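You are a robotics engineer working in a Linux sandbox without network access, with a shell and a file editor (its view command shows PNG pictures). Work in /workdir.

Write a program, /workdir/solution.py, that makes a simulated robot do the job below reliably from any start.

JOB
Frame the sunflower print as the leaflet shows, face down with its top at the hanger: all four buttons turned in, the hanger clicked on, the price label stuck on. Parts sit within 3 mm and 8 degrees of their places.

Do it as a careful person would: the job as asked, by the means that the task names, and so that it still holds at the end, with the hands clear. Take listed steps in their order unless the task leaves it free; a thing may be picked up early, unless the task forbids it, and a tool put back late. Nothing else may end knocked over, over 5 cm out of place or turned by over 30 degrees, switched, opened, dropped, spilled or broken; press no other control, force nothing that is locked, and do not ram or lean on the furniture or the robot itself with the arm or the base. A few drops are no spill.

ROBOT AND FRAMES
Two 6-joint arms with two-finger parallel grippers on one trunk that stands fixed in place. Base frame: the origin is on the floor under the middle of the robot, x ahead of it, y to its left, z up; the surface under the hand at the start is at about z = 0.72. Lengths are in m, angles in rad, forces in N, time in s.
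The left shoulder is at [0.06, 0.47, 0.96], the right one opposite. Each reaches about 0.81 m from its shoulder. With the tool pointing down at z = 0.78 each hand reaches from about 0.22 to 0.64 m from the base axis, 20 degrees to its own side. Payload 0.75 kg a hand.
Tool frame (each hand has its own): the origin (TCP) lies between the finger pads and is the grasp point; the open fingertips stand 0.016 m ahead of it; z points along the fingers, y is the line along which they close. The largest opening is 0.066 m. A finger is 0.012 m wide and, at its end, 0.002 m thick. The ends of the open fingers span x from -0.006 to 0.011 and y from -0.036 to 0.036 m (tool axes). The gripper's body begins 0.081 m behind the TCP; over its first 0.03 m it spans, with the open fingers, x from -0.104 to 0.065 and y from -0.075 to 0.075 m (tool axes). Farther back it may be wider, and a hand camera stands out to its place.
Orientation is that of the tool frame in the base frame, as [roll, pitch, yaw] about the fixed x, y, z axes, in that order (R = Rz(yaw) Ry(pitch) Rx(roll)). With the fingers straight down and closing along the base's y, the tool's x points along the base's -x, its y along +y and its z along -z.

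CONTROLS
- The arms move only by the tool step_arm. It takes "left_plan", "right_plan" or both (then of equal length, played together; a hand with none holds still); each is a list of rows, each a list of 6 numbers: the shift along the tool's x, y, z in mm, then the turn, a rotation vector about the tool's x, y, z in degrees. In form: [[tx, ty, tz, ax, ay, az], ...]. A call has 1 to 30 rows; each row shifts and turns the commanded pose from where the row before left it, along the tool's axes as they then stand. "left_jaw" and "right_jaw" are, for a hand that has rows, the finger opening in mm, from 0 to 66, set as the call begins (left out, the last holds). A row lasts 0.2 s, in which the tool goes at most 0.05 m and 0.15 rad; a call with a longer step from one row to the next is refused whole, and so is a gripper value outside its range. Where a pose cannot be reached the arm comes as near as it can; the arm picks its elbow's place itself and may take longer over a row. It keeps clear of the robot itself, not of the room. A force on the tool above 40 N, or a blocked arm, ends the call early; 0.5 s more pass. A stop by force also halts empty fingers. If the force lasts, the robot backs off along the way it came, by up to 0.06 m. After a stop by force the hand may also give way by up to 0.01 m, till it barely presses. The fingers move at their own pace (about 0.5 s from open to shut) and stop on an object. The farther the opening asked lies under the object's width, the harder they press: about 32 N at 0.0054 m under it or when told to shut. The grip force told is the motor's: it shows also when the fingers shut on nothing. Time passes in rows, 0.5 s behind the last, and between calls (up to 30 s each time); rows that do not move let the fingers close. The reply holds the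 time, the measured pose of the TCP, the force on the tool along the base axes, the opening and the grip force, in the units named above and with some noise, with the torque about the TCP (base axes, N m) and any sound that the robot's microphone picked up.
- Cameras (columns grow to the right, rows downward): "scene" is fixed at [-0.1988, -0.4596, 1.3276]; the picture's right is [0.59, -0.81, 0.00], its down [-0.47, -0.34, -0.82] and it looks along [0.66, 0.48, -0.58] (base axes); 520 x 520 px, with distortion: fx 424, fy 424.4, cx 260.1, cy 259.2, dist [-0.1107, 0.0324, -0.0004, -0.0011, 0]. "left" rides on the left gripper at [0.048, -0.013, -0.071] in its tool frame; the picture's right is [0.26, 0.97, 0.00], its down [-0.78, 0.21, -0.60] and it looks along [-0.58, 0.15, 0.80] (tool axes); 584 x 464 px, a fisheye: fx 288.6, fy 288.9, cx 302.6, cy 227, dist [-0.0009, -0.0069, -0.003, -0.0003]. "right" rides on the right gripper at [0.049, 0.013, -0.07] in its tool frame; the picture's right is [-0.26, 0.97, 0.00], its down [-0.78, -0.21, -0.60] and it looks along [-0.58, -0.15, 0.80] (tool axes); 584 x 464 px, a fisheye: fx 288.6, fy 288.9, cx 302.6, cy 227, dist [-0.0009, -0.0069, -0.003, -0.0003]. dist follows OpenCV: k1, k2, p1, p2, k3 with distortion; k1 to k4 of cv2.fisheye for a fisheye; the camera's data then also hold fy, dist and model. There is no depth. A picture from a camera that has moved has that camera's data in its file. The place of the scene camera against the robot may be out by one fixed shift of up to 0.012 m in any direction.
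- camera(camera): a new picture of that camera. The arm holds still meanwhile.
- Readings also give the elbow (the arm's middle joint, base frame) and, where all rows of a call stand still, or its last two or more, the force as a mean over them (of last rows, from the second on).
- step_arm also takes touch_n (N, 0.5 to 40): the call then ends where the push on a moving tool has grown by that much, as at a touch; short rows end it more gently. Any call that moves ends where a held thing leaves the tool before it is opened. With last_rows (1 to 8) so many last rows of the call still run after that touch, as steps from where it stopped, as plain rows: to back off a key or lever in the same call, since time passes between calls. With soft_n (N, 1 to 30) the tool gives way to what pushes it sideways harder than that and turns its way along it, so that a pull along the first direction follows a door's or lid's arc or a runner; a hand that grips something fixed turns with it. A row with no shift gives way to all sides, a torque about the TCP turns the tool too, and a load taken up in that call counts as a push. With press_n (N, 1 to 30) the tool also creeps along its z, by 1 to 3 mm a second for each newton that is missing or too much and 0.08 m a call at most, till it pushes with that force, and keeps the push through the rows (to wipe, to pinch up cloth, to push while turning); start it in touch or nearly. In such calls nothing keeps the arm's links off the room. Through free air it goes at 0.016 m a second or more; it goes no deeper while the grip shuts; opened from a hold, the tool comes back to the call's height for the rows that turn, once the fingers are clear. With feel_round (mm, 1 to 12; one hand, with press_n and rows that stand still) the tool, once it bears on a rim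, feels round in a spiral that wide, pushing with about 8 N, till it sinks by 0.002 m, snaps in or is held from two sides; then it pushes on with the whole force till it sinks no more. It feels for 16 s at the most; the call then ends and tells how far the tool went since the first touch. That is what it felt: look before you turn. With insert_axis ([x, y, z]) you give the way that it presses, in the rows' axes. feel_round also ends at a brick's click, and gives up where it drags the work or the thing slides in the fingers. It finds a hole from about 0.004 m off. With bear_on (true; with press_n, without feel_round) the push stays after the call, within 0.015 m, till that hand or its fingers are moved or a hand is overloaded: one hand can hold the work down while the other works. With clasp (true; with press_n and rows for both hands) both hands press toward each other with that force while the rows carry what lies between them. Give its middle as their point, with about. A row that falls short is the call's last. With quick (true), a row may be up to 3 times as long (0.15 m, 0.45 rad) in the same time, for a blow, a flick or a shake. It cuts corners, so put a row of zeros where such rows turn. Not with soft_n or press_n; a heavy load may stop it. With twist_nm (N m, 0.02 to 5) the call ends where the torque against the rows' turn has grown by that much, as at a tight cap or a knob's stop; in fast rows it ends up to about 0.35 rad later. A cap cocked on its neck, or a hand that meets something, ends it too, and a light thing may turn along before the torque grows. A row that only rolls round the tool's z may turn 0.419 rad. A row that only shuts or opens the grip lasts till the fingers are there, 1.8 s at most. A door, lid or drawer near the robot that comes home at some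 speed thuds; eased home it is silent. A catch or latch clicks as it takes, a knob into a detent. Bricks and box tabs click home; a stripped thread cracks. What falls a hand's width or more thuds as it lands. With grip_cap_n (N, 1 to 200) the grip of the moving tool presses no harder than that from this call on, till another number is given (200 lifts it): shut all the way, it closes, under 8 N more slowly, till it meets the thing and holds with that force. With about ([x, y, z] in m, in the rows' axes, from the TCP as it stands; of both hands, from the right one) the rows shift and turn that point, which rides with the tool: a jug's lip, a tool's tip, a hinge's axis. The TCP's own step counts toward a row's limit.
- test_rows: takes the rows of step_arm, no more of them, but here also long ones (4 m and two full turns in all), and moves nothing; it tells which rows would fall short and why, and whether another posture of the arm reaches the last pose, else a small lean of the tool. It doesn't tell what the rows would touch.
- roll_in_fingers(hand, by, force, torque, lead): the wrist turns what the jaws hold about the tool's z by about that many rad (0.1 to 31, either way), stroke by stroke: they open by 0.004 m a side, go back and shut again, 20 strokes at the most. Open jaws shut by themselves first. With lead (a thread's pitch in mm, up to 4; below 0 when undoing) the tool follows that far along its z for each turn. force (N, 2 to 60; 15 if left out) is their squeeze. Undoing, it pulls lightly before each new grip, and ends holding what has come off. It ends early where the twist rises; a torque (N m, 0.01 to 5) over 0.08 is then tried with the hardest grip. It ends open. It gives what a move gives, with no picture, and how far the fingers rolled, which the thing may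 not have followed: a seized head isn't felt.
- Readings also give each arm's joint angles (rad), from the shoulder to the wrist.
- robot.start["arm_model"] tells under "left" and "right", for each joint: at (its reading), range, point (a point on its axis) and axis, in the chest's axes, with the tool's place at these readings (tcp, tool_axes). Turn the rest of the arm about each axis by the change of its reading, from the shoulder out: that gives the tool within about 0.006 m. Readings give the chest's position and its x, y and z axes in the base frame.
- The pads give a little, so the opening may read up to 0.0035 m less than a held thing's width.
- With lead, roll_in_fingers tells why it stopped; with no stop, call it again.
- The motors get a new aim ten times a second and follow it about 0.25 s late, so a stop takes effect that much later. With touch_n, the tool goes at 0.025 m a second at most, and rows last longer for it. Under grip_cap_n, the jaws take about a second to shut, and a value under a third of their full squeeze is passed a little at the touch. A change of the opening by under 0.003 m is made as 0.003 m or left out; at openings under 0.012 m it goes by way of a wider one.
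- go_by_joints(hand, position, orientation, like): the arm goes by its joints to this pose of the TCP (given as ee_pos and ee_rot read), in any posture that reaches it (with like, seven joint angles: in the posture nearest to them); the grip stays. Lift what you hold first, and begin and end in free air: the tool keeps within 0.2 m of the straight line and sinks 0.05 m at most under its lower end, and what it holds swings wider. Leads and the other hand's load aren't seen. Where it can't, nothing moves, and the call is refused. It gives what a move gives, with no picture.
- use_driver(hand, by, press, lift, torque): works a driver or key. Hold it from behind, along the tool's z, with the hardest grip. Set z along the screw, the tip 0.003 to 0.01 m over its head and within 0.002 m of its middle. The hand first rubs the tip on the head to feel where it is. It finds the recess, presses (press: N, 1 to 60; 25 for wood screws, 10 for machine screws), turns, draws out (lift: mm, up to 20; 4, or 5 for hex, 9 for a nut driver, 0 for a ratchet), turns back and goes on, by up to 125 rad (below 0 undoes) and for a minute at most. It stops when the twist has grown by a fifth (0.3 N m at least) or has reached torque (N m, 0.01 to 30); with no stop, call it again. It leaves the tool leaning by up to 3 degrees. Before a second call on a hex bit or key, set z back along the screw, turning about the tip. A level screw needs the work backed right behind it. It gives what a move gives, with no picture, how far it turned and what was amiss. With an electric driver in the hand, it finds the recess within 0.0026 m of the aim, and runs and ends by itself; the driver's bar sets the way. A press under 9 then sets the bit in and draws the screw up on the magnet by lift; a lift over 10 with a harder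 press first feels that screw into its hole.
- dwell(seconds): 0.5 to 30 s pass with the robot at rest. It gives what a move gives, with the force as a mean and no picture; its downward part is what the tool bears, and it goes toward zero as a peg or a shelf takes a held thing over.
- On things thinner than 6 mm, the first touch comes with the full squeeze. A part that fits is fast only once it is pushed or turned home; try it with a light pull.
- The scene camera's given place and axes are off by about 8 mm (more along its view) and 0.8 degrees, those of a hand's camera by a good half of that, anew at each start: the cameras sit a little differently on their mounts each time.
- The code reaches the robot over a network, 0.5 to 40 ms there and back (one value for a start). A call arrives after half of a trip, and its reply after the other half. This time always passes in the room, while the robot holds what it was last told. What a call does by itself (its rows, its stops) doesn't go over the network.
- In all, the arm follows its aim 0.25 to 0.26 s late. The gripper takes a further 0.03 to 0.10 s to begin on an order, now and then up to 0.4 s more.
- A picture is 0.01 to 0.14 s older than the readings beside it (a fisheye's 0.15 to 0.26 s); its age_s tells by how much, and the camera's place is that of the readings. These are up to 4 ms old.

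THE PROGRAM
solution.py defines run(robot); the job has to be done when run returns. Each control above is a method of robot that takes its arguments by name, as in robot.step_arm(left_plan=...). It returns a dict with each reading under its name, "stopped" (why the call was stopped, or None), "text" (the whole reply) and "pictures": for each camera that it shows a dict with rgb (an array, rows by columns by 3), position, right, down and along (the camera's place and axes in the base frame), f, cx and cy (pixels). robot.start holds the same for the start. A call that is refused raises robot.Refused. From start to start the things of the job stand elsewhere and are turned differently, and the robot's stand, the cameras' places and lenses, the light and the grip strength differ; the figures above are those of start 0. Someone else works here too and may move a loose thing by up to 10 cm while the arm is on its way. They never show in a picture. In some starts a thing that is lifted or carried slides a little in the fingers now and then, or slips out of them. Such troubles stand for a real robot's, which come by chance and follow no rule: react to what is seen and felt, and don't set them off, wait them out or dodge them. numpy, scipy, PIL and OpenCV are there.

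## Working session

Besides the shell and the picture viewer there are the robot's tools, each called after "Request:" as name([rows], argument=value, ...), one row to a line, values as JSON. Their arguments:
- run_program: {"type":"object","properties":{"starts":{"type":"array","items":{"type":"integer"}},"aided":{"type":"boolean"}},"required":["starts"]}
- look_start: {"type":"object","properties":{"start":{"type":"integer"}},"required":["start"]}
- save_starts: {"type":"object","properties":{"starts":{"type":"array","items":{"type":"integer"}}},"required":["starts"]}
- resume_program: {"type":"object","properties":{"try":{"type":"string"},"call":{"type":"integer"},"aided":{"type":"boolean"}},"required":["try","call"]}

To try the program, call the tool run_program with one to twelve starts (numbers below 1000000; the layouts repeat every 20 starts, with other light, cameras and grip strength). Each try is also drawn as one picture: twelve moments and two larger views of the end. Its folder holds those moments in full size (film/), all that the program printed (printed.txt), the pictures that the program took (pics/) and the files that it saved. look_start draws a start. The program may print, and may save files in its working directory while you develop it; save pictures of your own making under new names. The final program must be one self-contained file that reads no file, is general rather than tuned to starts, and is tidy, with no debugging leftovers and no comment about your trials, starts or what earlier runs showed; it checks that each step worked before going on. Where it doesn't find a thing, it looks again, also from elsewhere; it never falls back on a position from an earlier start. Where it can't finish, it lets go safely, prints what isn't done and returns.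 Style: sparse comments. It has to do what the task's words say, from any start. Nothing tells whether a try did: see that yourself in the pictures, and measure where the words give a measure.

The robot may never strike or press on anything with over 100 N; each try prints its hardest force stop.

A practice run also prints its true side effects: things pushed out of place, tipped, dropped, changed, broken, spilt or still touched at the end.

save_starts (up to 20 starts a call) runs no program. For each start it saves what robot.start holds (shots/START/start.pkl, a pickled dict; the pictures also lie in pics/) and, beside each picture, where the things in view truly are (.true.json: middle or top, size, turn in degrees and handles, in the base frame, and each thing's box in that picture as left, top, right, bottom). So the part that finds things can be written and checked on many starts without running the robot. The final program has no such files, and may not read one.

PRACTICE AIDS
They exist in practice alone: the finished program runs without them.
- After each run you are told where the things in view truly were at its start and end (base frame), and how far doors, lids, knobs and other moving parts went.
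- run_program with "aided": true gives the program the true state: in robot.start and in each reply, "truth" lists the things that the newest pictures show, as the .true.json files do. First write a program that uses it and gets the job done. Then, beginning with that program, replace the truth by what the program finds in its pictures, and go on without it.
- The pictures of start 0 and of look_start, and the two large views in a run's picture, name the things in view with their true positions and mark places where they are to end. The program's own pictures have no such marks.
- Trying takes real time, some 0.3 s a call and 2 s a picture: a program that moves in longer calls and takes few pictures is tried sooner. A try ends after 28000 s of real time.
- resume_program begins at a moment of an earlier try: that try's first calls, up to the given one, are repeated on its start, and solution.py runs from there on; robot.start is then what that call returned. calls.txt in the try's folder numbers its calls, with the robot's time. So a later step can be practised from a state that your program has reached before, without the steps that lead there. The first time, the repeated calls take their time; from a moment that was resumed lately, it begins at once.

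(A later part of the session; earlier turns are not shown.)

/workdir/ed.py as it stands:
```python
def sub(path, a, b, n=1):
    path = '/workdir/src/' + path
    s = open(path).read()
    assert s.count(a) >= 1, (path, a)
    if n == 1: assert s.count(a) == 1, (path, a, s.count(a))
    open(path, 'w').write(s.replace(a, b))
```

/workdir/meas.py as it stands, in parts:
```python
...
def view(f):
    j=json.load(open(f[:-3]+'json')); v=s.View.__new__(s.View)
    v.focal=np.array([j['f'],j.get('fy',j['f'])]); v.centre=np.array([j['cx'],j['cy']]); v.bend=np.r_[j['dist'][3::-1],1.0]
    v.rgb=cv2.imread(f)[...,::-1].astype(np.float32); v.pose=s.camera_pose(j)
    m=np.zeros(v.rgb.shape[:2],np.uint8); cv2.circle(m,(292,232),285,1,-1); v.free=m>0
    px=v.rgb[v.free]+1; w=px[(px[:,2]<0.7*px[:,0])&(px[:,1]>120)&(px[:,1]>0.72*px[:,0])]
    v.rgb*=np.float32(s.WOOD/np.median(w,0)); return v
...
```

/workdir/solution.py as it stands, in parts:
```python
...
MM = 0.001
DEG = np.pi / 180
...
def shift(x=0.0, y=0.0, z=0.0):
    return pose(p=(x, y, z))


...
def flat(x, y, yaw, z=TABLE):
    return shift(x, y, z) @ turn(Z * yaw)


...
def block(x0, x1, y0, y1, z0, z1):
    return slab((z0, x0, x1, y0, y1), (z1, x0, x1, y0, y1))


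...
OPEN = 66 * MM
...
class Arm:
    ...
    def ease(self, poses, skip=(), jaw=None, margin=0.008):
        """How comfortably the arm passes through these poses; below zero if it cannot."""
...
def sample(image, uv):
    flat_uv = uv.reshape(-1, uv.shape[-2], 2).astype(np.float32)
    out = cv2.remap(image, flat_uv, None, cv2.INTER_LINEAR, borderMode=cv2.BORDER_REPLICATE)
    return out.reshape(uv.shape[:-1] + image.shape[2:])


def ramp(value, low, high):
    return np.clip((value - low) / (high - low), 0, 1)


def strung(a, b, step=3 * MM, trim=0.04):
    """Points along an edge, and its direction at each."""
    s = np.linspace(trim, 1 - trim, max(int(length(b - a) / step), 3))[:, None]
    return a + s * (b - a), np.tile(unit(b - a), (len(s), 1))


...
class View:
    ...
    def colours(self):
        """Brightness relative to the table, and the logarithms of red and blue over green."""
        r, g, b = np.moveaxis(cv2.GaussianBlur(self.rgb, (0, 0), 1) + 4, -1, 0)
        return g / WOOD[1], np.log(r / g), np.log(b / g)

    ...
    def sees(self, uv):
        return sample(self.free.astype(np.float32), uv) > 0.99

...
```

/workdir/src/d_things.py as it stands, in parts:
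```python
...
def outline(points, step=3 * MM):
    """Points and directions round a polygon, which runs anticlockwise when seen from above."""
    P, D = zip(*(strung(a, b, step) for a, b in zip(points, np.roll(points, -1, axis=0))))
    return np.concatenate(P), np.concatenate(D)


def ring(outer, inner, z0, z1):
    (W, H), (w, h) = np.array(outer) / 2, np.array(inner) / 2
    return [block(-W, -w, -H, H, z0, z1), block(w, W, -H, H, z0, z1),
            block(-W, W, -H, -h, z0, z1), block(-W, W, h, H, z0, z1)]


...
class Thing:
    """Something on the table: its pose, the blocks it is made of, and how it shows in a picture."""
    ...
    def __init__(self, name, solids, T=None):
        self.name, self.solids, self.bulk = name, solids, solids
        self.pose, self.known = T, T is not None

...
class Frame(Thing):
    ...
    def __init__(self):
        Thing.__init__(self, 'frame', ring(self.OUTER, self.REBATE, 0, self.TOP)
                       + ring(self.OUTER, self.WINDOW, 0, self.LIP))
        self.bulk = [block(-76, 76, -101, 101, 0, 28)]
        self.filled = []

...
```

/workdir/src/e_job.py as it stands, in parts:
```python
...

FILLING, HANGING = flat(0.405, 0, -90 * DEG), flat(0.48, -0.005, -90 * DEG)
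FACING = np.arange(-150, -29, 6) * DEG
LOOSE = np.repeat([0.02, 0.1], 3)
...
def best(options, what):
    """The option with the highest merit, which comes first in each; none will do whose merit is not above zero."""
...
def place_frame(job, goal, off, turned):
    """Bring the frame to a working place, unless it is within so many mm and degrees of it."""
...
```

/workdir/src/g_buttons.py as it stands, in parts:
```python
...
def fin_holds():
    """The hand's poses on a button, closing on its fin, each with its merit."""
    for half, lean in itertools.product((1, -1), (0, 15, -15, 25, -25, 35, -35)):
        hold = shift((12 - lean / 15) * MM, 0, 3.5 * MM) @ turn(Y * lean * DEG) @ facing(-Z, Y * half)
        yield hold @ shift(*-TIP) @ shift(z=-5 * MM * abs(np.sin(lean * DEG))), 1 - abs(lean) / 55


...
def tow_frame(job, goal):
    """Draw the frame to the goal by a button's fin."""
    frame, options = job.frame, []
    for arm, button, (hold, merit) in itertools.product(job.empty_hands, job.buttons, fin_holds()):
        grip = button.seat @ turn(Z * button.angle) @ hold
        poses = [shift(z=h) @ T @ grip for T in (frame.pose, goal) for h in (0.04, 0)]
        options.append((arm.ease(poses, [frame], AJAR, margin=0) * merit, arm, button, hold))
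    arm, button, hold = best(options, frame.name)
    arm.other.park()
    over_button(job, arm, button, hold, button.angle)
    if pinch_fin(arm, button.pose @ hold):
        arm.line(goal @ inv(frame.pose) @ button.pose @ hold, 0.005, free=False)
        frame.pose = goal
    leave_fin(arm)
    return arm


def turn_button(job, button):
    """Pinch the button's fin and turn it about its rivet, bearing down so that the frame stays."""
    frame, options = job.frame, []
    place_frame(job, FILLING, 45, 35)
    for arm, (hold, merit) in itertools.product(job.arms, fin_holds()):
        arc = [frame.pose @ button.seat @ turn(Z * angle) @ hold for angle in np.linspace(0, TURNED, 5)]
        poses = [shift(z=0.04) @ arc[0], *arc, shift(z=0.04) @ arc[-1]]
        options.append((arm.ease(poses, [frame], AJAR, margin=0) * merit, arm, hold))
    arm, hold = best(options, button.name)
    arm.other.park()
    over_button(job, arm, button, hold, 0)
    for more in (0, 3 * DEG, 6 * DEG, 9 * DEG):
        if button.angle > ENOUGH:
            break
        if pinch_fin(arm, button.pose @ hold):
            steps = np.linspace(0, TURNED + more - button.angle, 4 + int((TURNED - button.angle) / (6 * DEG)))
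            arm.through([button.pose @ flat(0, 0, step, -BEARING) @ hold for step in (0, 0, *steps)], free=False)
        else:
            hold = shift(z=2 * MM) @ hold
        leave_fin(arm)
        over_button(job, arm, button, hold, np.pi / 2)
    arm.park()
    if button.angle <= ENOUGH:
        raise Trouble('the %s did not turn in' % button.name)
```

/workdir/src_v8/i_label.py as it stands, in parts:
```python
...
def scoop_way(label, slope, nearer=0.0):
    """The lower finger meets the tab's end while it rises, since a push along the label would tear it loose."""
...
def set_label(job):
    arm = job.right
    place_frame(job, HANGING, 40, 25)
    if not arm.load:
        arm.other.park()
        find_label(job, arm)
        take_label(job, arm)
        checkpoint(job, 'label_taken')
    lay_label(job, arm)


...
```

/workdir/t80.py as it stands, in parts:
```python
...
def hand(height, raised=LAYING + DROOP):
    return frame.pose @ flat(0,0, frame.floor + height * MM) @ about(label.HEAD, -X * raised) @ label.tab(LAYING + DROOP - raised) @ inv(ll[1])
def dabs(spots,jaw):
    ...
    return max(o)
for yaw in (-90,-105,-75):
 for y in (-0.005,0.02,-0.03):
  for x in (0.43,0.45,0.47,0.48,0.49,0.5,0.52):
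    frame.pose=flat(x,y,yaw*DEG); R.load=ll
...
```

```bash
cd /workdir && sed -i 's/flat(0,0, frame.floor/flat(0,0,0, frame.floor/; s/for x in (0.43,0.45,0.47,0.48,0.49,0.5,0.52)/for x in (0.44,0.46,0.48,0.5,0.52)/; s/for yaw in (-90,-105,-75)/for yaw in (-90,-100,-80)/' t80.py && python t80.py; for r in runs/11[3-5]_start*; do :; done; grep -h "picture frame middle" -r runs/115_start*/ 2>/dev/null | head -2
```

```text
-90 -0.005 0.44 lay [0.32 0.27 0.24 0.21 0.23] [1 1 1 1 1] room -0.022 peel 0.25 press 0.35
-90 -0.005 0.46 lay [0.29 0.24 0.22 0.18 0.21] [1 1 1 1 1] room -0.022 peel 0.21 press 0.31
-90 -0.005 0.48 lay [0.25 0.21 0.19 0.16 0.18] [1 1 1 1 1] room -0.022 peel 0.16 press 0.27
-90 -0.005 0.5 lay [0.22 0.17 0.16 0.13 0.16] [1 1 1 1 1] room -0.022 peel 0.11 press 0.17
-90 -0.005 0.52 lay [0.18 0.13 0.12 0.09 0.13] [1 1 1 1 1] room -0.022 peel 0.06 press -1.00
-90 0.02 0.44 lay [0.24 0.19 0.17 0.14 0.16] [1 1 1 1 1] room -0.022 peel 0.28 press 0.39
-90 0.02 0.46 lay [0.21 0.16 0.14 0.11 0.14] [1 1 1 1 1] room -0.022 peel 0.24 press 0.35
-90 0.02 0.48 lay [0.17 0.12 0.11 0.08 0.11] [1 1 1 1 1] room -0.022 peel 0.20 press 0.32
-90 0.02 0.5 lay [0.13 0.08 0.07 0.04 0.08] [1 1 1 1 1] room -0.022 peel 0.15 press 0.27
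-90 0.02 0.52 lay [ 0.08  0.03  0.03 -0.    0.04] [1 1 1 1 1] room -0.022 peel 0.10 press -1.00
-90 -0.03 0.44 lay [0.38 0.33 0.31 0.27 0.29] [1 1 1 1 1] room -0.022 peel 0.21 press 0.42
-90 -0.03 0.46 lay [0.36 0.31 0.28 0.25 0.27] [1 1 1 1 1] room -0.022 peel 0.17 press 0.38
-90 -0.03 0.48 lay [0.33 0.28 0.26 0.22 0.25] [1 1 1 1 1] room -0.022 peel 0.12 press 0.34
-90 -0.03 0.5 lay [0.29 0.24 0.23 0.19 0.22] [1 1 1 1 1] room -0.022 peel 0.07 press 0.30
-90 -0.03 0.52 lay [0.26 0.21 0.19 0.16 0.19] [1 1 1 1 1] room -0.022 peel 0.01 press 0.25
-100 -0.005 0.44 lay [0.23 0.18 0.15 0.12 0.13] [1 1 1 1 1] room -0.022 peel 0.17 press 0.37
-100 -0.005 0.46 lay [0.19 0.15 0.12 0.09 0.1 ] [1 1 1 1 1] room -0.022 peel 0.12 press 0.33
-100 -0.005 0.48 lay [0.15 0.11 0.09 0.05 0.07] [1 1 1 1 1] room -0.022 peel 0.06 press 0.30
-100 -0.005 0.5 lay [0.11 0.06 0.05 0.01 0.04] [1 1 1 1 1] room -0.022 peel -0.00 press 0.25
-100 -0.005 0.52 lay [ 0.05  0.01 -0.   -0.03 -0.  ] [1 1 1 1 1] room -0.022 peel -0.09 press -1.00
-100 0.02 0.44 lay [0.13 0.08 0.06 0.02 0.04] [1 1 1 1 1] room -0.022 peel 0.20 press 0.43
-100 0.02 0.46 lay [ 0.09  0.04  0.02 -0.01  0.01] [1 1 1 1 1] room -0.022 peel 0.16 press 0.40
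-100 0.02 0.48 lay [ 0.04 -0.01 -0.02 -0.06 -0.03] [1 1 1 1 1] room -0.022 peel 0.10 press 0.37
-100 0.02 0.5 lay [-0.03 -0.07 -0.08 -0.11 -0.07] [1 1 1 1 1] room -0.022 peel 0.04 press 0.33
-100 0.02 0.52 lay [-0.25 -0.28 -0.17 -0.2  -0.14] [2 2 1 1 1] room -0.022 peel -0.03 press 0.28
-100 -0.03 0.44 lay [0.3  0.25 0.22 0.19 0.2 ] [1 1 1 1 1] room -0.022 peel 0.13 press 0.37
-100 -0.03 0.46 lay [0.27 0.23 0.2  0.16 0.18] [1 1 1 1 1] room -0.022 peel 0.07 press 0.33
-100 -0.03 0.48 lay [0.24 0.19 0.17 0.13 0.15] [1 1 1 1 1] room -0.022 peel 0.01 press 0.28
-100 -0.03 0.5 lay [0.2  0.16 0.14 0.1  0.12] [1 1 1 1 1] room -0.022 peel -0.06 press 0.23
-100 -0.03 0.52 lay [0.16 0.11 0.1  0.06 0.09] [1 1 1 1 1] room -0.022 peel -0.17 press -1.00
-80 -0.005 0.44 lay [0.39 0.34 0.32 0.28 0.31] [1 1 1 1 1] room -0.022 peel 0.11 press 0.39
-80 -0.005 0.46 lay [0.36 0.31 0.29 0.26 0.29] [1 1 1 1 1] room -0.022 peel 0.13 press 0.36
-80 -0.005 0.48 lay [0.33 0.28 0.27 0.23 0.27] [1 1 1 1 1] room -0.022 peel 0.15 press 0.33
-80 -0.005 0.5 lay [0.3  0.25 0.24 0.21 0.24] [1 1 1 1 1] room -0.022 peel 0.17 press 0.28
-80 -0.005 0.52 lay [0.26 0.21 0.2  0.17 0.21] [1 1 1 1 1] room -0.022 peel 0.15 press 0.23
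-80 0.02 0.44 lay [0.32 0.27 0.25 0.22 0.25] [1 1 1 1 1] room -0.022 peel 0.14 press 0.34
-80 0.02 0.46 lay [0.29 0.24 0.23 0.2  0.23] [1 1 1 1 1] room -0.022 peel 0.16 press 0.29
-80 0.02 0.48 lay [0.26 0.21 0.2  0.17 0.21] [1 1 1 1 1] room -0.022 peel 0.17 press 0.25
-80 0.02 0.5 lay [0.22 0.18 0.17 0.14 0.18] [1 1 1 1 1] room -0.022 peel 0.19 press -1.00
-80 0.02 0.52 lay [0.18 0.13 0.13 0.1  0.15] [1 1 1 1 1] room -0.022 peel 0.18 press -1.00
-80 -0.03 0.44 lay [0.43 0.39 0.37 0.33 0.36] [4 1 1 1 1] room -0.022 peel 0.08 press 0.45
-80 -0.03 0.46 lay [0.41 0.37 0.35 0.31 0.34] [4 1 1 1 1] room -0.022 peel 0.10 press 0.42
-80 -0.03 0.48 lay [0.39 0.34 0.32 0.29 0.32] [1 1 1 1 1] room -0.022 peel 0.13 press 0.39
-80 -0.03 0.5 lay [0.36 0.31 0.3  0.26 0.3 ] [1 1 1 1 1] room -0.022 peel 0.16 press 0.35
-80 -0.03 0.52 lay [0.33 0.28 0.27 0.23 0.27] [1 1 1 1 1] room -0.022 peel 0.11 press 0.31
```

```bash
cd /workdir && python - <<'E'
from ed import sub
sub('g_buttons.py','''    """Draw the frame to the goal by a button's fin."""
    frame, options = job.frame, []
    for arm, button, (hold, merit) in itertools.product(job.empty_hands, job.buttons, fin_holds()):
''','''    """Draw the frame toward the robot by the fin of its top button, which that pull can only turn farther in."""
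    frame, button, options = job.frame, job.buttons[1], []
    for arm, (hold, merit) in itertools.product(job.empty_hands, fin_holds()):
''')
sub('g_buttons.py','''* merit, arm, button, hold))
    arm, button, hold = best(options, frame.name)''','''* merit, arm, hold))
    arm, hold = best(options, frame.name)''')
sub('e_job.py','''FILLING, HANGING = flat(0.405, 0, -90 * DEG), flat(0.48, -0.005, -90 * DEG)
''','''FILLING, HANGING, LABELLING = (flat(x, y, -90 * DEG) for x, y in ((0.405, 0), (0.48, -0.005), (0.465, -0.01)))
''')
sub('i_label.py','place_frame(job, HANGING, 40, 25)','place_frame(job, LABELLING, 33, 16)')
E
./build.sh && python lint.py; wc solution.py; cat src/f_sheets.py | sed -n 1,140p
```

```text
undefined []
unused arg shade eye
unused arg edges eye
longest 132 1
 2129 12715 95596 solution.py


# ---------------------------------------------------------------- the four sheets

SLOPE, STEEP, CANT = 30 * DEG, 60 * DEG, 35 * DEG
CHUTE, PINCHED = 44 * MM, 0.35 * MM
CARRIED = [4 * MM, 4 * MM, 1.5 * MM, 0.02, 0.015, 0.05]
HELD = [2 * MM, 2 * MM, 0.15 * MM, 0.002, 0.002, 0.03]
ASTRAY = [(0, 0, 0, 0), (0, -4, 0, 3), (0, -10, 0, 3), (0, -10, 0, 6), (0, -17, 0, 6),
          (-6, -4, -4, 3), (6, -4, 4, 3), (-12, -4, -6, 3), (12, -4, 6, 3)]
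SLID = [about(60 * MM * Y, Z * angle * DEG) @ shift(y=y * MM) for angle in (0, 4, -4, 8, -8) for y in (0, -7, -14, -21)][1:]


def laying(frame, sheet, side=1, offset=(0, 0, 0), slope=SLOPE, roll=0.0):
    """The sheet's pose on the frame, raised about its far corner on that side from where it is to lie."""
    z = frame.floor
    corner = np.array([51 * MM * side, 76 * MM, z])
    return (shift(*offset) @ about(corner, Y * roll * side) @ about(corner, -X * slope)
            @ shift(z=z + sheet.thickness / 2) @ turn(X * np.pi))


def release(arm, frame, grip):
    """Poses of the open hand in which a sheet's near edge slides down the lower finger and off its tip.
    The finger is canted, so that the edge runs on its corner and does not catch on the pad."""
    far, lower = np.array([0, 76.3 * MM, frame.floor]), np.sign(grip[1, 2])
    tip, upper = TIP + Y * lower * CHUTE / 2, TIP - Y * lower * CHUTE / 2

    def hand(slope, pitch, cant):
        edge = far + 0.152 * heading(-np.pi / 2, slope)
        return (shift(*edge) @ turn(X * (np.pi - pitch)) @ shift(0, -76 * MM, -CHUTE / 2) @ inv(grip)
                @ about(tip, -Z * lower * cant))

    options, slopes = [], np.array([5, 25]) * DEG
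    for cant, liking in ((CANT, 4 * MM), (-CANT, 0)):
        least = np.interp((frame.TOP + 5) * MM, [apply(hand(slope, STEEP, cant), tip)[2] for slope in slopes], slopes)
        way = [hand(*step) for step in np.linspace((SLOPE - CHUTE / 0.3, SLOPE, 0), (least, STEEP, cant), 14)]
        way = [frame.pose @ T for T in way + [shift(y=-0.032) @ way[-1]]]
        headroom = apply(hand(0, STEEP, cant), upper)[2]
        options.append((passable([arm.joints(T) for T in way]) + headroom + liking, way))
    return best(options, 'frame')[0]


def find_sheet(job, sheet):
    sheet.stand(sheet.holder.pose)
    for rise, distance, lost in ((40, 0.2, False), (50, 0.28, False), (60, 0.36, False), (50, 0.28, True)):
        if lost:
            locate(sheet, look_around(job.left) + look_around(job.right))
        arm = job.left if sheet.centre[1] > 0 else job.right
        arm.other.park()
        rim = apply(sheet.pose, outline(corners(*sheet.SIZE, 0), 0.03)[0])
        arm.travel(arm.vantage(rim, yaw_of(sheet.pose) - np.pi / 2, rise * DEG, distance), OPEN)
        view = arm.look()
        before, fits = sheet.holder.pose, []
        for guess in (before, search(sheet, [view], sheet.centre, 0.12, FACING, 4 * MM, 0.7)[1]):
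            sheet.stand(guess)
            share = fit(sheet, [view], [0.02, 0.004, 0.02, 0.02, 0.15, 0.02], (12, 8, 5, 3, 2), [sheet.holder])
            fits.append((share, sheet.pose))
        share, sheet.pose = max(fits, key=lambda option: option[0])
        note('find', sheet.name, [round(f[0], 2) for f in fits], sheet.centre, yaw_of(sheet.pose) / DEG)
        tr(sheet.name)
        keep(view, [sheet])
        if share > 0.7:
            sheet.holder.pose = flat(*apply(sheet.pose, -82 * MM * Y)[:2], yaw_of(sheet.pose))
            return
        sheet.stand(before)
    raise Trouble('the %s was not found' % sheet.name)


def drawn_near(sheet, tip, drag=0.0):
    """The sheet's pose with its holder tipped and slid toward the robot."""
    return sheet.pose @ shift(z=drag * MM) @ about(MM * np.array([0, -82, 34]), X * tip * DEG)


def plan_grasp(job, sheet):
    """An arm and its way to the sheet's top edge. A sheet too far off is tipped into reach and stood up nearer,
    since it would jam in a tilted holder."""
    leans = [(tip, lean) for tip in range(0, 37, 3) for lean in range(0, 2 * tip + 1, 3)]
    options, deeper = [(0,)], 0 if sheet.window else 14 * MM
    for arm, skew, half in itertools.product(job.arms, (0, 15, -15), (1, -1)):
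        hold = shift(y=72 * MM - deeper) @ turn(Z * skew * DEG) @ facing(-Y, Z * half) @ shift(-TIP[0])

        def reached(poses):
            return all(leeway(arm.joints(T)) > 0.02 for T in poses)

        def tipping(tip, lean):
            arc = [drawn_near(sheet, tip * (1 - s)) @ about(76 * MM * Y, X * lean * DEG * s) @ shift(y=deeper * s) @ hold
                   for s in np.linspace(0, 1, tip // 2 + 1)[::-1]]
            return [arc[0] @ shift(z=-0.05)] + arc

        def lifting(tip, drag):
            return [drawn_near(sheet, min(tip, 3), drag) @ shift(y=h) @ hold for h in (0, 0.035 + deeper)]

        tip, lean = next((option for option in leans if reached(tipping(*option))), (None, None))
        drag = next((drag for drag in range(0, 150, 6) if tip is not None and reached(lifting(tip, drag))), None)
        if drag is None:
            continue
        draw = [drawn_near(sheet, *step) @ hold for step in np.linspace((tip, 0), (min(tip, 3), drag), 1 + drag // 5)]
        way = tipping(tip, lean), draw[1:], lifting(tip, drag)[1]
        lay = [job.frame.pose @ laying(job.frame, sheet, offset=Z * h) @ hold for h in (0.03, 0)]
        ease = min(arm.ease([*way[0][:2], draw[0], draw[-1], way[2]], [sheet], 0.04),
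                   arm.ease(lay + release(arm, job.frame, inv(hold))[::7], [job.frame, sheet], 0.02, margin=0))
        if ease > 0:
            note('option', arm.side, skew, half, tip, lean, drag, ease)
            options.append((100 + 10 * ease - tip - drag / 4 - abs(skew) / 2, arm, hold, way, drag * MM))
    return best(options, sheet.name)


def take_sheet(job, sheet):
    holder = sheet.holder
    find_sheet(job, sheet)
    arm, hold, ((above, *arc), draw, lifted), drag = plan_grasp(job, sheet)
    arm.travel(arm.joints(above), 0.04, 0.012)
    arm.settle(above, within=1.5 * MM)
    arm.line(arc[0])
    if len(arc) > 1:
        arm.through(arc[:1] * 2 + arc, 0.016)
    arm.settle(arc[-1], within=1.5 * MM, tries=4)
    arm.grip(0)
    note('gap', arm.gap / MM, change(arc[-1], arm.pose) / MM)
    if not PINCHED < arm.gap < 5 * MM:
        raise Trouble('the fingers missed the %s' % sheet.name)
    if draw:
        arm.through(draw, free=False)
    holder.home, holder.pose = holder.pose if holder.home is None else holder.home, holder.pose @ shift(y=-drag)
    arm.line(lifted, 0.005, free=False)
    trh(sheet)
    if arm.gap < PINCHED or length(change(lifted, arm.pose)[:3]) > 0.015:
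        raise Trouble('the %s did not come out of its holder' % sheet.name)
    arm.load, sheet.arm, sheet.known = (sheet, inv(hold)), arm, False


def watch(job, arm, spread, slips=SLID, least=0.4):
    """Measure the frame and the held thing with both cameras, allowing for these slips of it in the fingers."""
    frame, (thing, grip) = job.frame, arm.load
    own, other = arm.look(), arm.other.look()
    before, eye, fits = frame.pose, other.pose, []
    guesses = [(before, slip) for slip in (np.eye(4), *slips)]
    thing.pose = arm.pose @ grip
    guesses += [(found, np.eye(4)) for found in seek_frame(frame, [own, other], 0.11, 20, [thing])[1]]
    for frame.pose, slip in guesses:
```

```bash
cd /workdir && awk 'length>124{print FILENAME": "FNR": "length": "$0}' solution.py; sed -n 140,307p src/f_sheets.py
```

```text
solution.py: 837: 126:         P, D = (np.concatenate(part) for part in zip(strung(*side, MM), strung(*side[::-1] * (1, -1, 1), MM), outline(rivet)))
solution.py: 863: 126:         Thing.__init__(self, name, ring(self.SIZE, window, -half, half) if window else [block(-51, 51, -76, 76, -half, half)])
solution.py: 908: 125:     return ramp(red + 0.4 * blue, -0.07, -0.12) * ramp(blue, -0.08, -0.16) * ramp(blue, -0.75, -0.6) * ramp(bright, 0.4, 0.5)
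solution.py: 1127: 127:     return np.median(np.concatenate([sample(view.colours()[0], uv)[view.sees(uv)] for view, uv in zip(views, pixels)] + [[0]]))
solution.py: 1231: 132:     start, down, there, away = (shift(z=h * MM) @ T @ touch for T, h in ((thing.pose, 6), (thing.pose, -7), (goal, -7), (goal, 40)))
solution.py: 1927: 127:     slope = next((slope for slope in slopes if arm.ease(scoop_way(label, slope), [job.feeder], OPEN, -3 * MM) > 0), slopes[-1])
    for frame.pose, slip in guesses:
        other.pose, thing.pose = eye, arm.pose @ grip @ slip
        fits.append((fit_together([frame, thing], [SNUG, spread], own, other), frame.pose, other.pose, thing.pose))
    shares, frame.pose, other.pose, thing.pose = likeliest(fits)
    note('watch', np.array(shares).round(2), (change(grip, inv(arm.pose) @ thing.pose) / MM).round(1),
         'at', (apply(inv(frame.pose), thing.centre) / MM).round(1), 'frame', (frame.centre / MM).round(1), yaw_of(frame.pose) / DEG)
    trl(thing.name)
    keep(own, [frame, thing])
    keep(other, [frame, thing])
    if shares[0] < 0.65:
        frame.pose = before
        raise Trouble('the frame is no longer where it was')
    if shares[1] < least:
        arm.load = arm.load if arm.gap > PINCHED else None
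        raise Trouble('the %s is not seen in the hand' % thing.name)
    arm.load = (thing, inv(arm.pose) @ thing.pose)


def enter(job, arm, side):
    """Lower one far corner into the rebate, push it into the frame's corner, and bring the other one down."""
    frame, (sheet, _) = job.frame, arm.load
    depth = frame.TOP - frame.floor / MM
    sunk, roll = depth - 7, 0.11

    def hand(x, y, z, tilt=roll):
        return frame.pose @ laying(frame, sheet, side, MM * np.array([x * side, y, z]), roll=tilt) @ inv(arm.load[1])

    corner = MM * np.array([51 * side, -76, 0])
    for height, within in ((depth + 3, 1.2), (max(sunk, 0) + 0.5, 0.8)):
        goal = hand(-4, -6, height)
        arm.line(goal, 0.004)
        arm.settle(goal, apply(arm.load[1], corner), within * MM)
        watch(job, arm, HELD)
    way = [hand(*step) for step in np.linspace((-4, -6, sunk, roll), (2, 1, sunk, roll), 6)[1:]]
    way += [hand(*step) for step in np.linspace((2, 1, sunk, roll), (4, 2, sunk, 0), 7)[1:]]
    way += [hand(*step) for step in np.linspace((4, 2, sunk, 0), (3.5, 3.5, min(sunk / 2, 0), 0), 3)[1:]]
    arm.through(way, free=False)
    watch(job, arm, HELD)
    edge = apply(inv(frame.pose) @ sheet.pose, corners(*sheet.SIZE, sheet.thickness / 2 / MM)[:2])
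    note('entered', ((edge - Z * frame.floor) / MM).round(1).tolist())
    return edge[:, 2].max() < frame.floor + max(2.5, depth - 4) * MM


def bring_sheet(job, sheet):
    """Take the sheet and set its far edge into the rebate."""
    frame = job.frame
    place_frame(job, FILLING, 16, 10)
    if not (sheet.arm and sheet.arm.load):
        take_sheet(job, sheet)
    arm = sheet.arm
    arm.travel(arm.joints(frame.pose @ laying(frame, sheet, offset=Z * 0.035) @ inv(arm.load[1])))
    overlook(job, arm.other, 0.03)
    watch(job, arm, CARRIED)
    side = 1 if frame.centre[1] > 0 else -1
    for side in (side, side, -side):
        try:
            if enter(job, arm, side):
                return
            note('NOT ENTERED')
        except Trouble:
            if arm.load:
                raise
            return withdraw(job)


def let_down(job, arm):
    frame, (sheet, grip) = job.frame, arm.load
    *way, out = release(arm, frame, grip)
    arm.load, sheet.contrast = None, sheet.laid
    arm.grip(CHUTE)
    arm.through(way, free=False)
    arm.line(out, 0.0015)
    arm.line(out @ shift(z=-0.06), jaw=OPEN)


def seated(job, sheet):
    """Measure the sheet on the frame with both cameras; tells whether it lies flat in the rebate."""
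    frame, arm, fits = job.frame, sheet.arm, []
    rim = apply(frame.pose, outline(corners(120, 170, 16), 0.03)[0])
    arm.travel(arm.vantage(rim, yaw_of(frame.pose) + (-90 - 35 * arm.sign) * DEG, 48 * DEG, 0.2), OPEN)
    overlook(job, arm.other)
    own, other = arm.look(), arm.other.look()
    seat, spread = laying(frame, sheet, slope=0), np.repeat([5 * MM, 0.04], 3)
    spot_frame(frame, own)
    fit_together([frame], [SNUG], own, other)
    for x, y, yaw, slope in ASTRAY:
        sheet.pose = frame.pose @ flat(x * MM, y * MM, yaw * DEG, 0) @ laying(frame, sheet, slope=slope * DEG)
        fits.append((fit(sheet, [own, other], spread, (10, 6, 4, 3, 2), [frame]), sheet.pose))
    sheet.pose = likeliest(fits)[1]
    shares = fit_together([frame, sheet], [SNUG, spread], own, other, (4, 3, 2, 1.5))
    miss = apply(inv(frame.pose) @ sheet.pose, corners(*sheet.SIZE, 0)) - apply(seat, corners(*sheet.SIZE, 0))
    note('inspect', np.round(shares, 2), np.round([f[0] for f in fits], 2), 'xy', (miss.mean(0)[:2] / MM).round(1), 'z', (miss[:, 2] / MM).round(1), 'frame', (frame.centre / MM).round(1))
    keep(own, [frame, sheet])
    keep(other, [frame, sheet])
    trl(sheet.name)
    if min(shares) < 0.5:
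        raise Trouble('the %s does not lie on the frame' % sheet.name)
    return miss[:, 2].max() < 0.65 * (frame.TOP * MM - frame.floor)


def coax(job, sheet, outward, height):
    """Slide both fingertips over a rail, pushing the sheet's edge off it."""
    frame, arm, options = job.frame, sheet.arm, []
    wall = np.abs(outward[:2]) @ frame.REBATE / 2 * MM
    rim = apply(inv(frame.pose) @ sheet.pose, corners(*sheet.SIZE, 0))
    edge = max(rim @ outward)
    backed = rim[rim @ outward < 0, 2].max() < frame.TOP * MM + sheet.thickness / 2 - MM
    jaw = OPEN if outward[0] else 0.046
    for half, lean in itertools.product((1, -1), (0, 10, 20, 30)):
        touch = turn(np.cross(Z, outward) * -lean * DEG) @ facing(-Z, np.cross(Z, outward) * half)
        touch = touch @ shift(*-TIP + X * 5.5 * MM * np.sign(touch[:3, 0] @ outward))
        stop = wall - (4 if backed else 1) * MM + sheet.thickness * np.tan((lean + 10) * DEG)
        steps = (edge + 5 * MM, 0.035), (edge + 5 * MM, height + MM), (stop, height), (wall + 5 * MM, 0.035)
        poses = [frame.pose @ shift(*outward * far + Z * (frame.TOP * MM + up)) @ touch for far, up in steps]
        options.append((arm.ease(poses, [frame], jaw, margin=0) * (1 - lean / 35), poses))
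    above, start, end, away = best(options, sheet.name)[0]
    arm.other.park()
    arm.travel(arm.joints(above), jaw, 0.01)
    arm.line(start, 0.006)
    arm.settle(start, within=0.7 * MM)
    arm.line(end, 0.002, free=False)
    note('coax', outward, edge / MM, backed, apply(inv(frame.pose) @ arm.pose, TIP) / MM, apply(inv(frame.pose) @ end, TIP) / MM)
    arm.line(away)


def seat_sheet(job, sheet):
    """Let the sheet down and coax it until it lies flat."""
    frame, heights = job.frame, [0, -1, 0.5, -2, 0, -1, 1]
    sides, urge = np.array([X, -X, Y, -Y]), np.array([3.0, 3.0, 1.0, 1.0])
    if sheet.arm.load:
        checkpoint(job, 'entered%d' % len(frame.filled))
        let_down(job, sheet.arm)
    while not seated(job, sheet):
        if not heights:
            raise Trouble('the %s did not sink into the frame' % sheet.name)
        rim = apply(inv(frame.pose) @ sheet.pose, corners(*sheet.SIZE, 0))
        over = (rim @ sides.T).max(0) - np.repeat(frame.REBATE, 2) / 2 * MM
        raised = (rim[:, 2] - rim[:, 2].mean()) @ (rim @ sides.T > 0)
        k = ((over + 0.3 * raised) * urge).argmax()
        urge[k] /= 2
        coax(job, sheet, sides[k], heights.pop(0) * MM)
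    frame.filled.append(sheet)


def put_back(job, sheet):
    """Slide a holder that was drawn near back toward its place."""
    holder, arm = sheet.holder, sheet.arm
    if length(holder.centre - holder.home[:3, 3]) < 0.028:
        return
    for _ in range(3):
        arm.other.park()
        top = apply(holder.pose, corners(124, 68, 22))
        arm.travel(arm.vantage(top, yaw_of(holder.pose) - np.pi / 2, 60 * DEG, 0.22), OPEN)
        yaws = yaw_of(holder.pose) + np.arange(-24, 25, 1.5) * DEG
        view = arm.look()
        score, found = search(holder, [view], holder.centre, 0.035, yaws, 1.5 * MM)
        way = change(found, holder.home)
        note('holder', score, found[:2, 3], yaw_of(found) / DEG, 'way', way[:2] / MM, way[5] / DEG)
        trh(sheet)
        keep(view, [])
        if score < 0.3:
            raise Trouble('the %s was not found' % holder.name)
        holder.pose = found
        if length(way[:2]) < 0.036 and abs(way[5]) < 20 * DEG:
            return
        spots = [(shift(0, y * MM, z * MM), merit) for y, z, merit in ((-42, 19, 1), (16, 22, 0.6), (-18, 22, 0.4))]
        slide(job, holder, spots, holder.home @ shift(y=-0.014))
    raise Trouble('the %s did not slide back' % holder.name)
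```

```bash
cd /workdir && python - <<'E'
from ed import sub
sub('d_things.py','''        P, D = (np.concatenate(part) for part in zip(strung(*side, MM), strung(*side[::-1] * (1, -1, 1), MM), outline(rivet)))
''','''        lines = strung(*side, MM), strung(*side[::-1] * (1, -1, 1), MM), outline(rivet)
        P, D = (np.concatenate(part) for part in zip(*lines))
''')
sub('d_things.py','''        Thing.__init__(self, name, ring(self.SIZE, window, -half, half) if window else [block(-51, 51, -76, 76, -half, half)])
''','''        solids = ring(self.SIZE, window, -half, half) if window else [block(-51, 51, -76, 76, -half, half)]
        Thing.__init__(self, name, solids)
''')
sub('d_things.py','''    return ramp(red + 0.4 * blue, -0.07, -0.12) * ramp(blue, -0.08, -0.16) * ramp(blue, -0.75, -0.6) * ramp(bright, 0.4, 0.5)
''','''    greenish = ramp(red + 0.4 * blue, -0.07, -0.12) * ramp(blue, -0.08, -0.16) * ramp(blue, -0.75, -0.6)
    return greenish * ramp(bright, 0.4, 0.5)
''')
sub('e_job.py','''    return np.median(np.concatenate([sample(view.colours()[0], uv)[view.sees(uv)] for view, uv in zip(views, pixels)] + [[0]]))
''','''    seen = [sample(view.colours()[0], uv)[view.sees(uv)] for view, uv in zip(views, pixels)]
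    return np.median(np.concatenate(seen + [[0]]))
''')
sub('e_job.py','''    start, down, there, away = (shift(z=h * MM) @ T @ touch for T, h in ((thing.pose, 6), (thing.pose, -7), (goal, -7), (goal, 40)))
''','''    stages = (thing.pose, 6), (thing.pose, -7), (goal, -7), (goal, 40)
    start, down, there, away = (shift(z=h * MM) @ T @ touch for T, h in stages)
''')
sub('i_label.py','''    slope = next((slope for slope in slopes if arm.ease(scoop_way(label, slope), [job.feeder], OPEN, -3 * MM) > 0), slopes[-1])
''','''    reached = (slope for slope in slopes if arm.ease(scoop_way(label, slope), [job.feeder], OPEN, -3 * MM) > 0)
    slope = next(reached, slopes[-1])
''')
E
./build.sh && python lint.py && cp solution.py cand4.py && grep -n "note(\|keep(\|tr(\|trl(\|checkpoint\|ROBOT\|traceback\|open(" solution.py; sed -n 1,25p solution.py
```

```text
undefined []
unused arg shade eye
unused arg edges eye
longest 124 0
"""Frame the sunflower print with two arms, guided by the cameras on their hands."""
import itertools
from contextlib import suppress

import cv2
import numpy as np
from scipy.sparse.csgraph import dijkstra
from scipy.spatial import cKDTree
from scipy.spatial.transform import Rotation

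MM = 0.001
DEG = np.pi / 180
TABLE = 0.72
X, Y, Z = np.eye(3)


class Trouble(Exception):
    """A step did not go as it should."""


# ---------------------------------------------------------------- geometry

def length(v):
    return np.linalg.norm(v, axis=-1)
```

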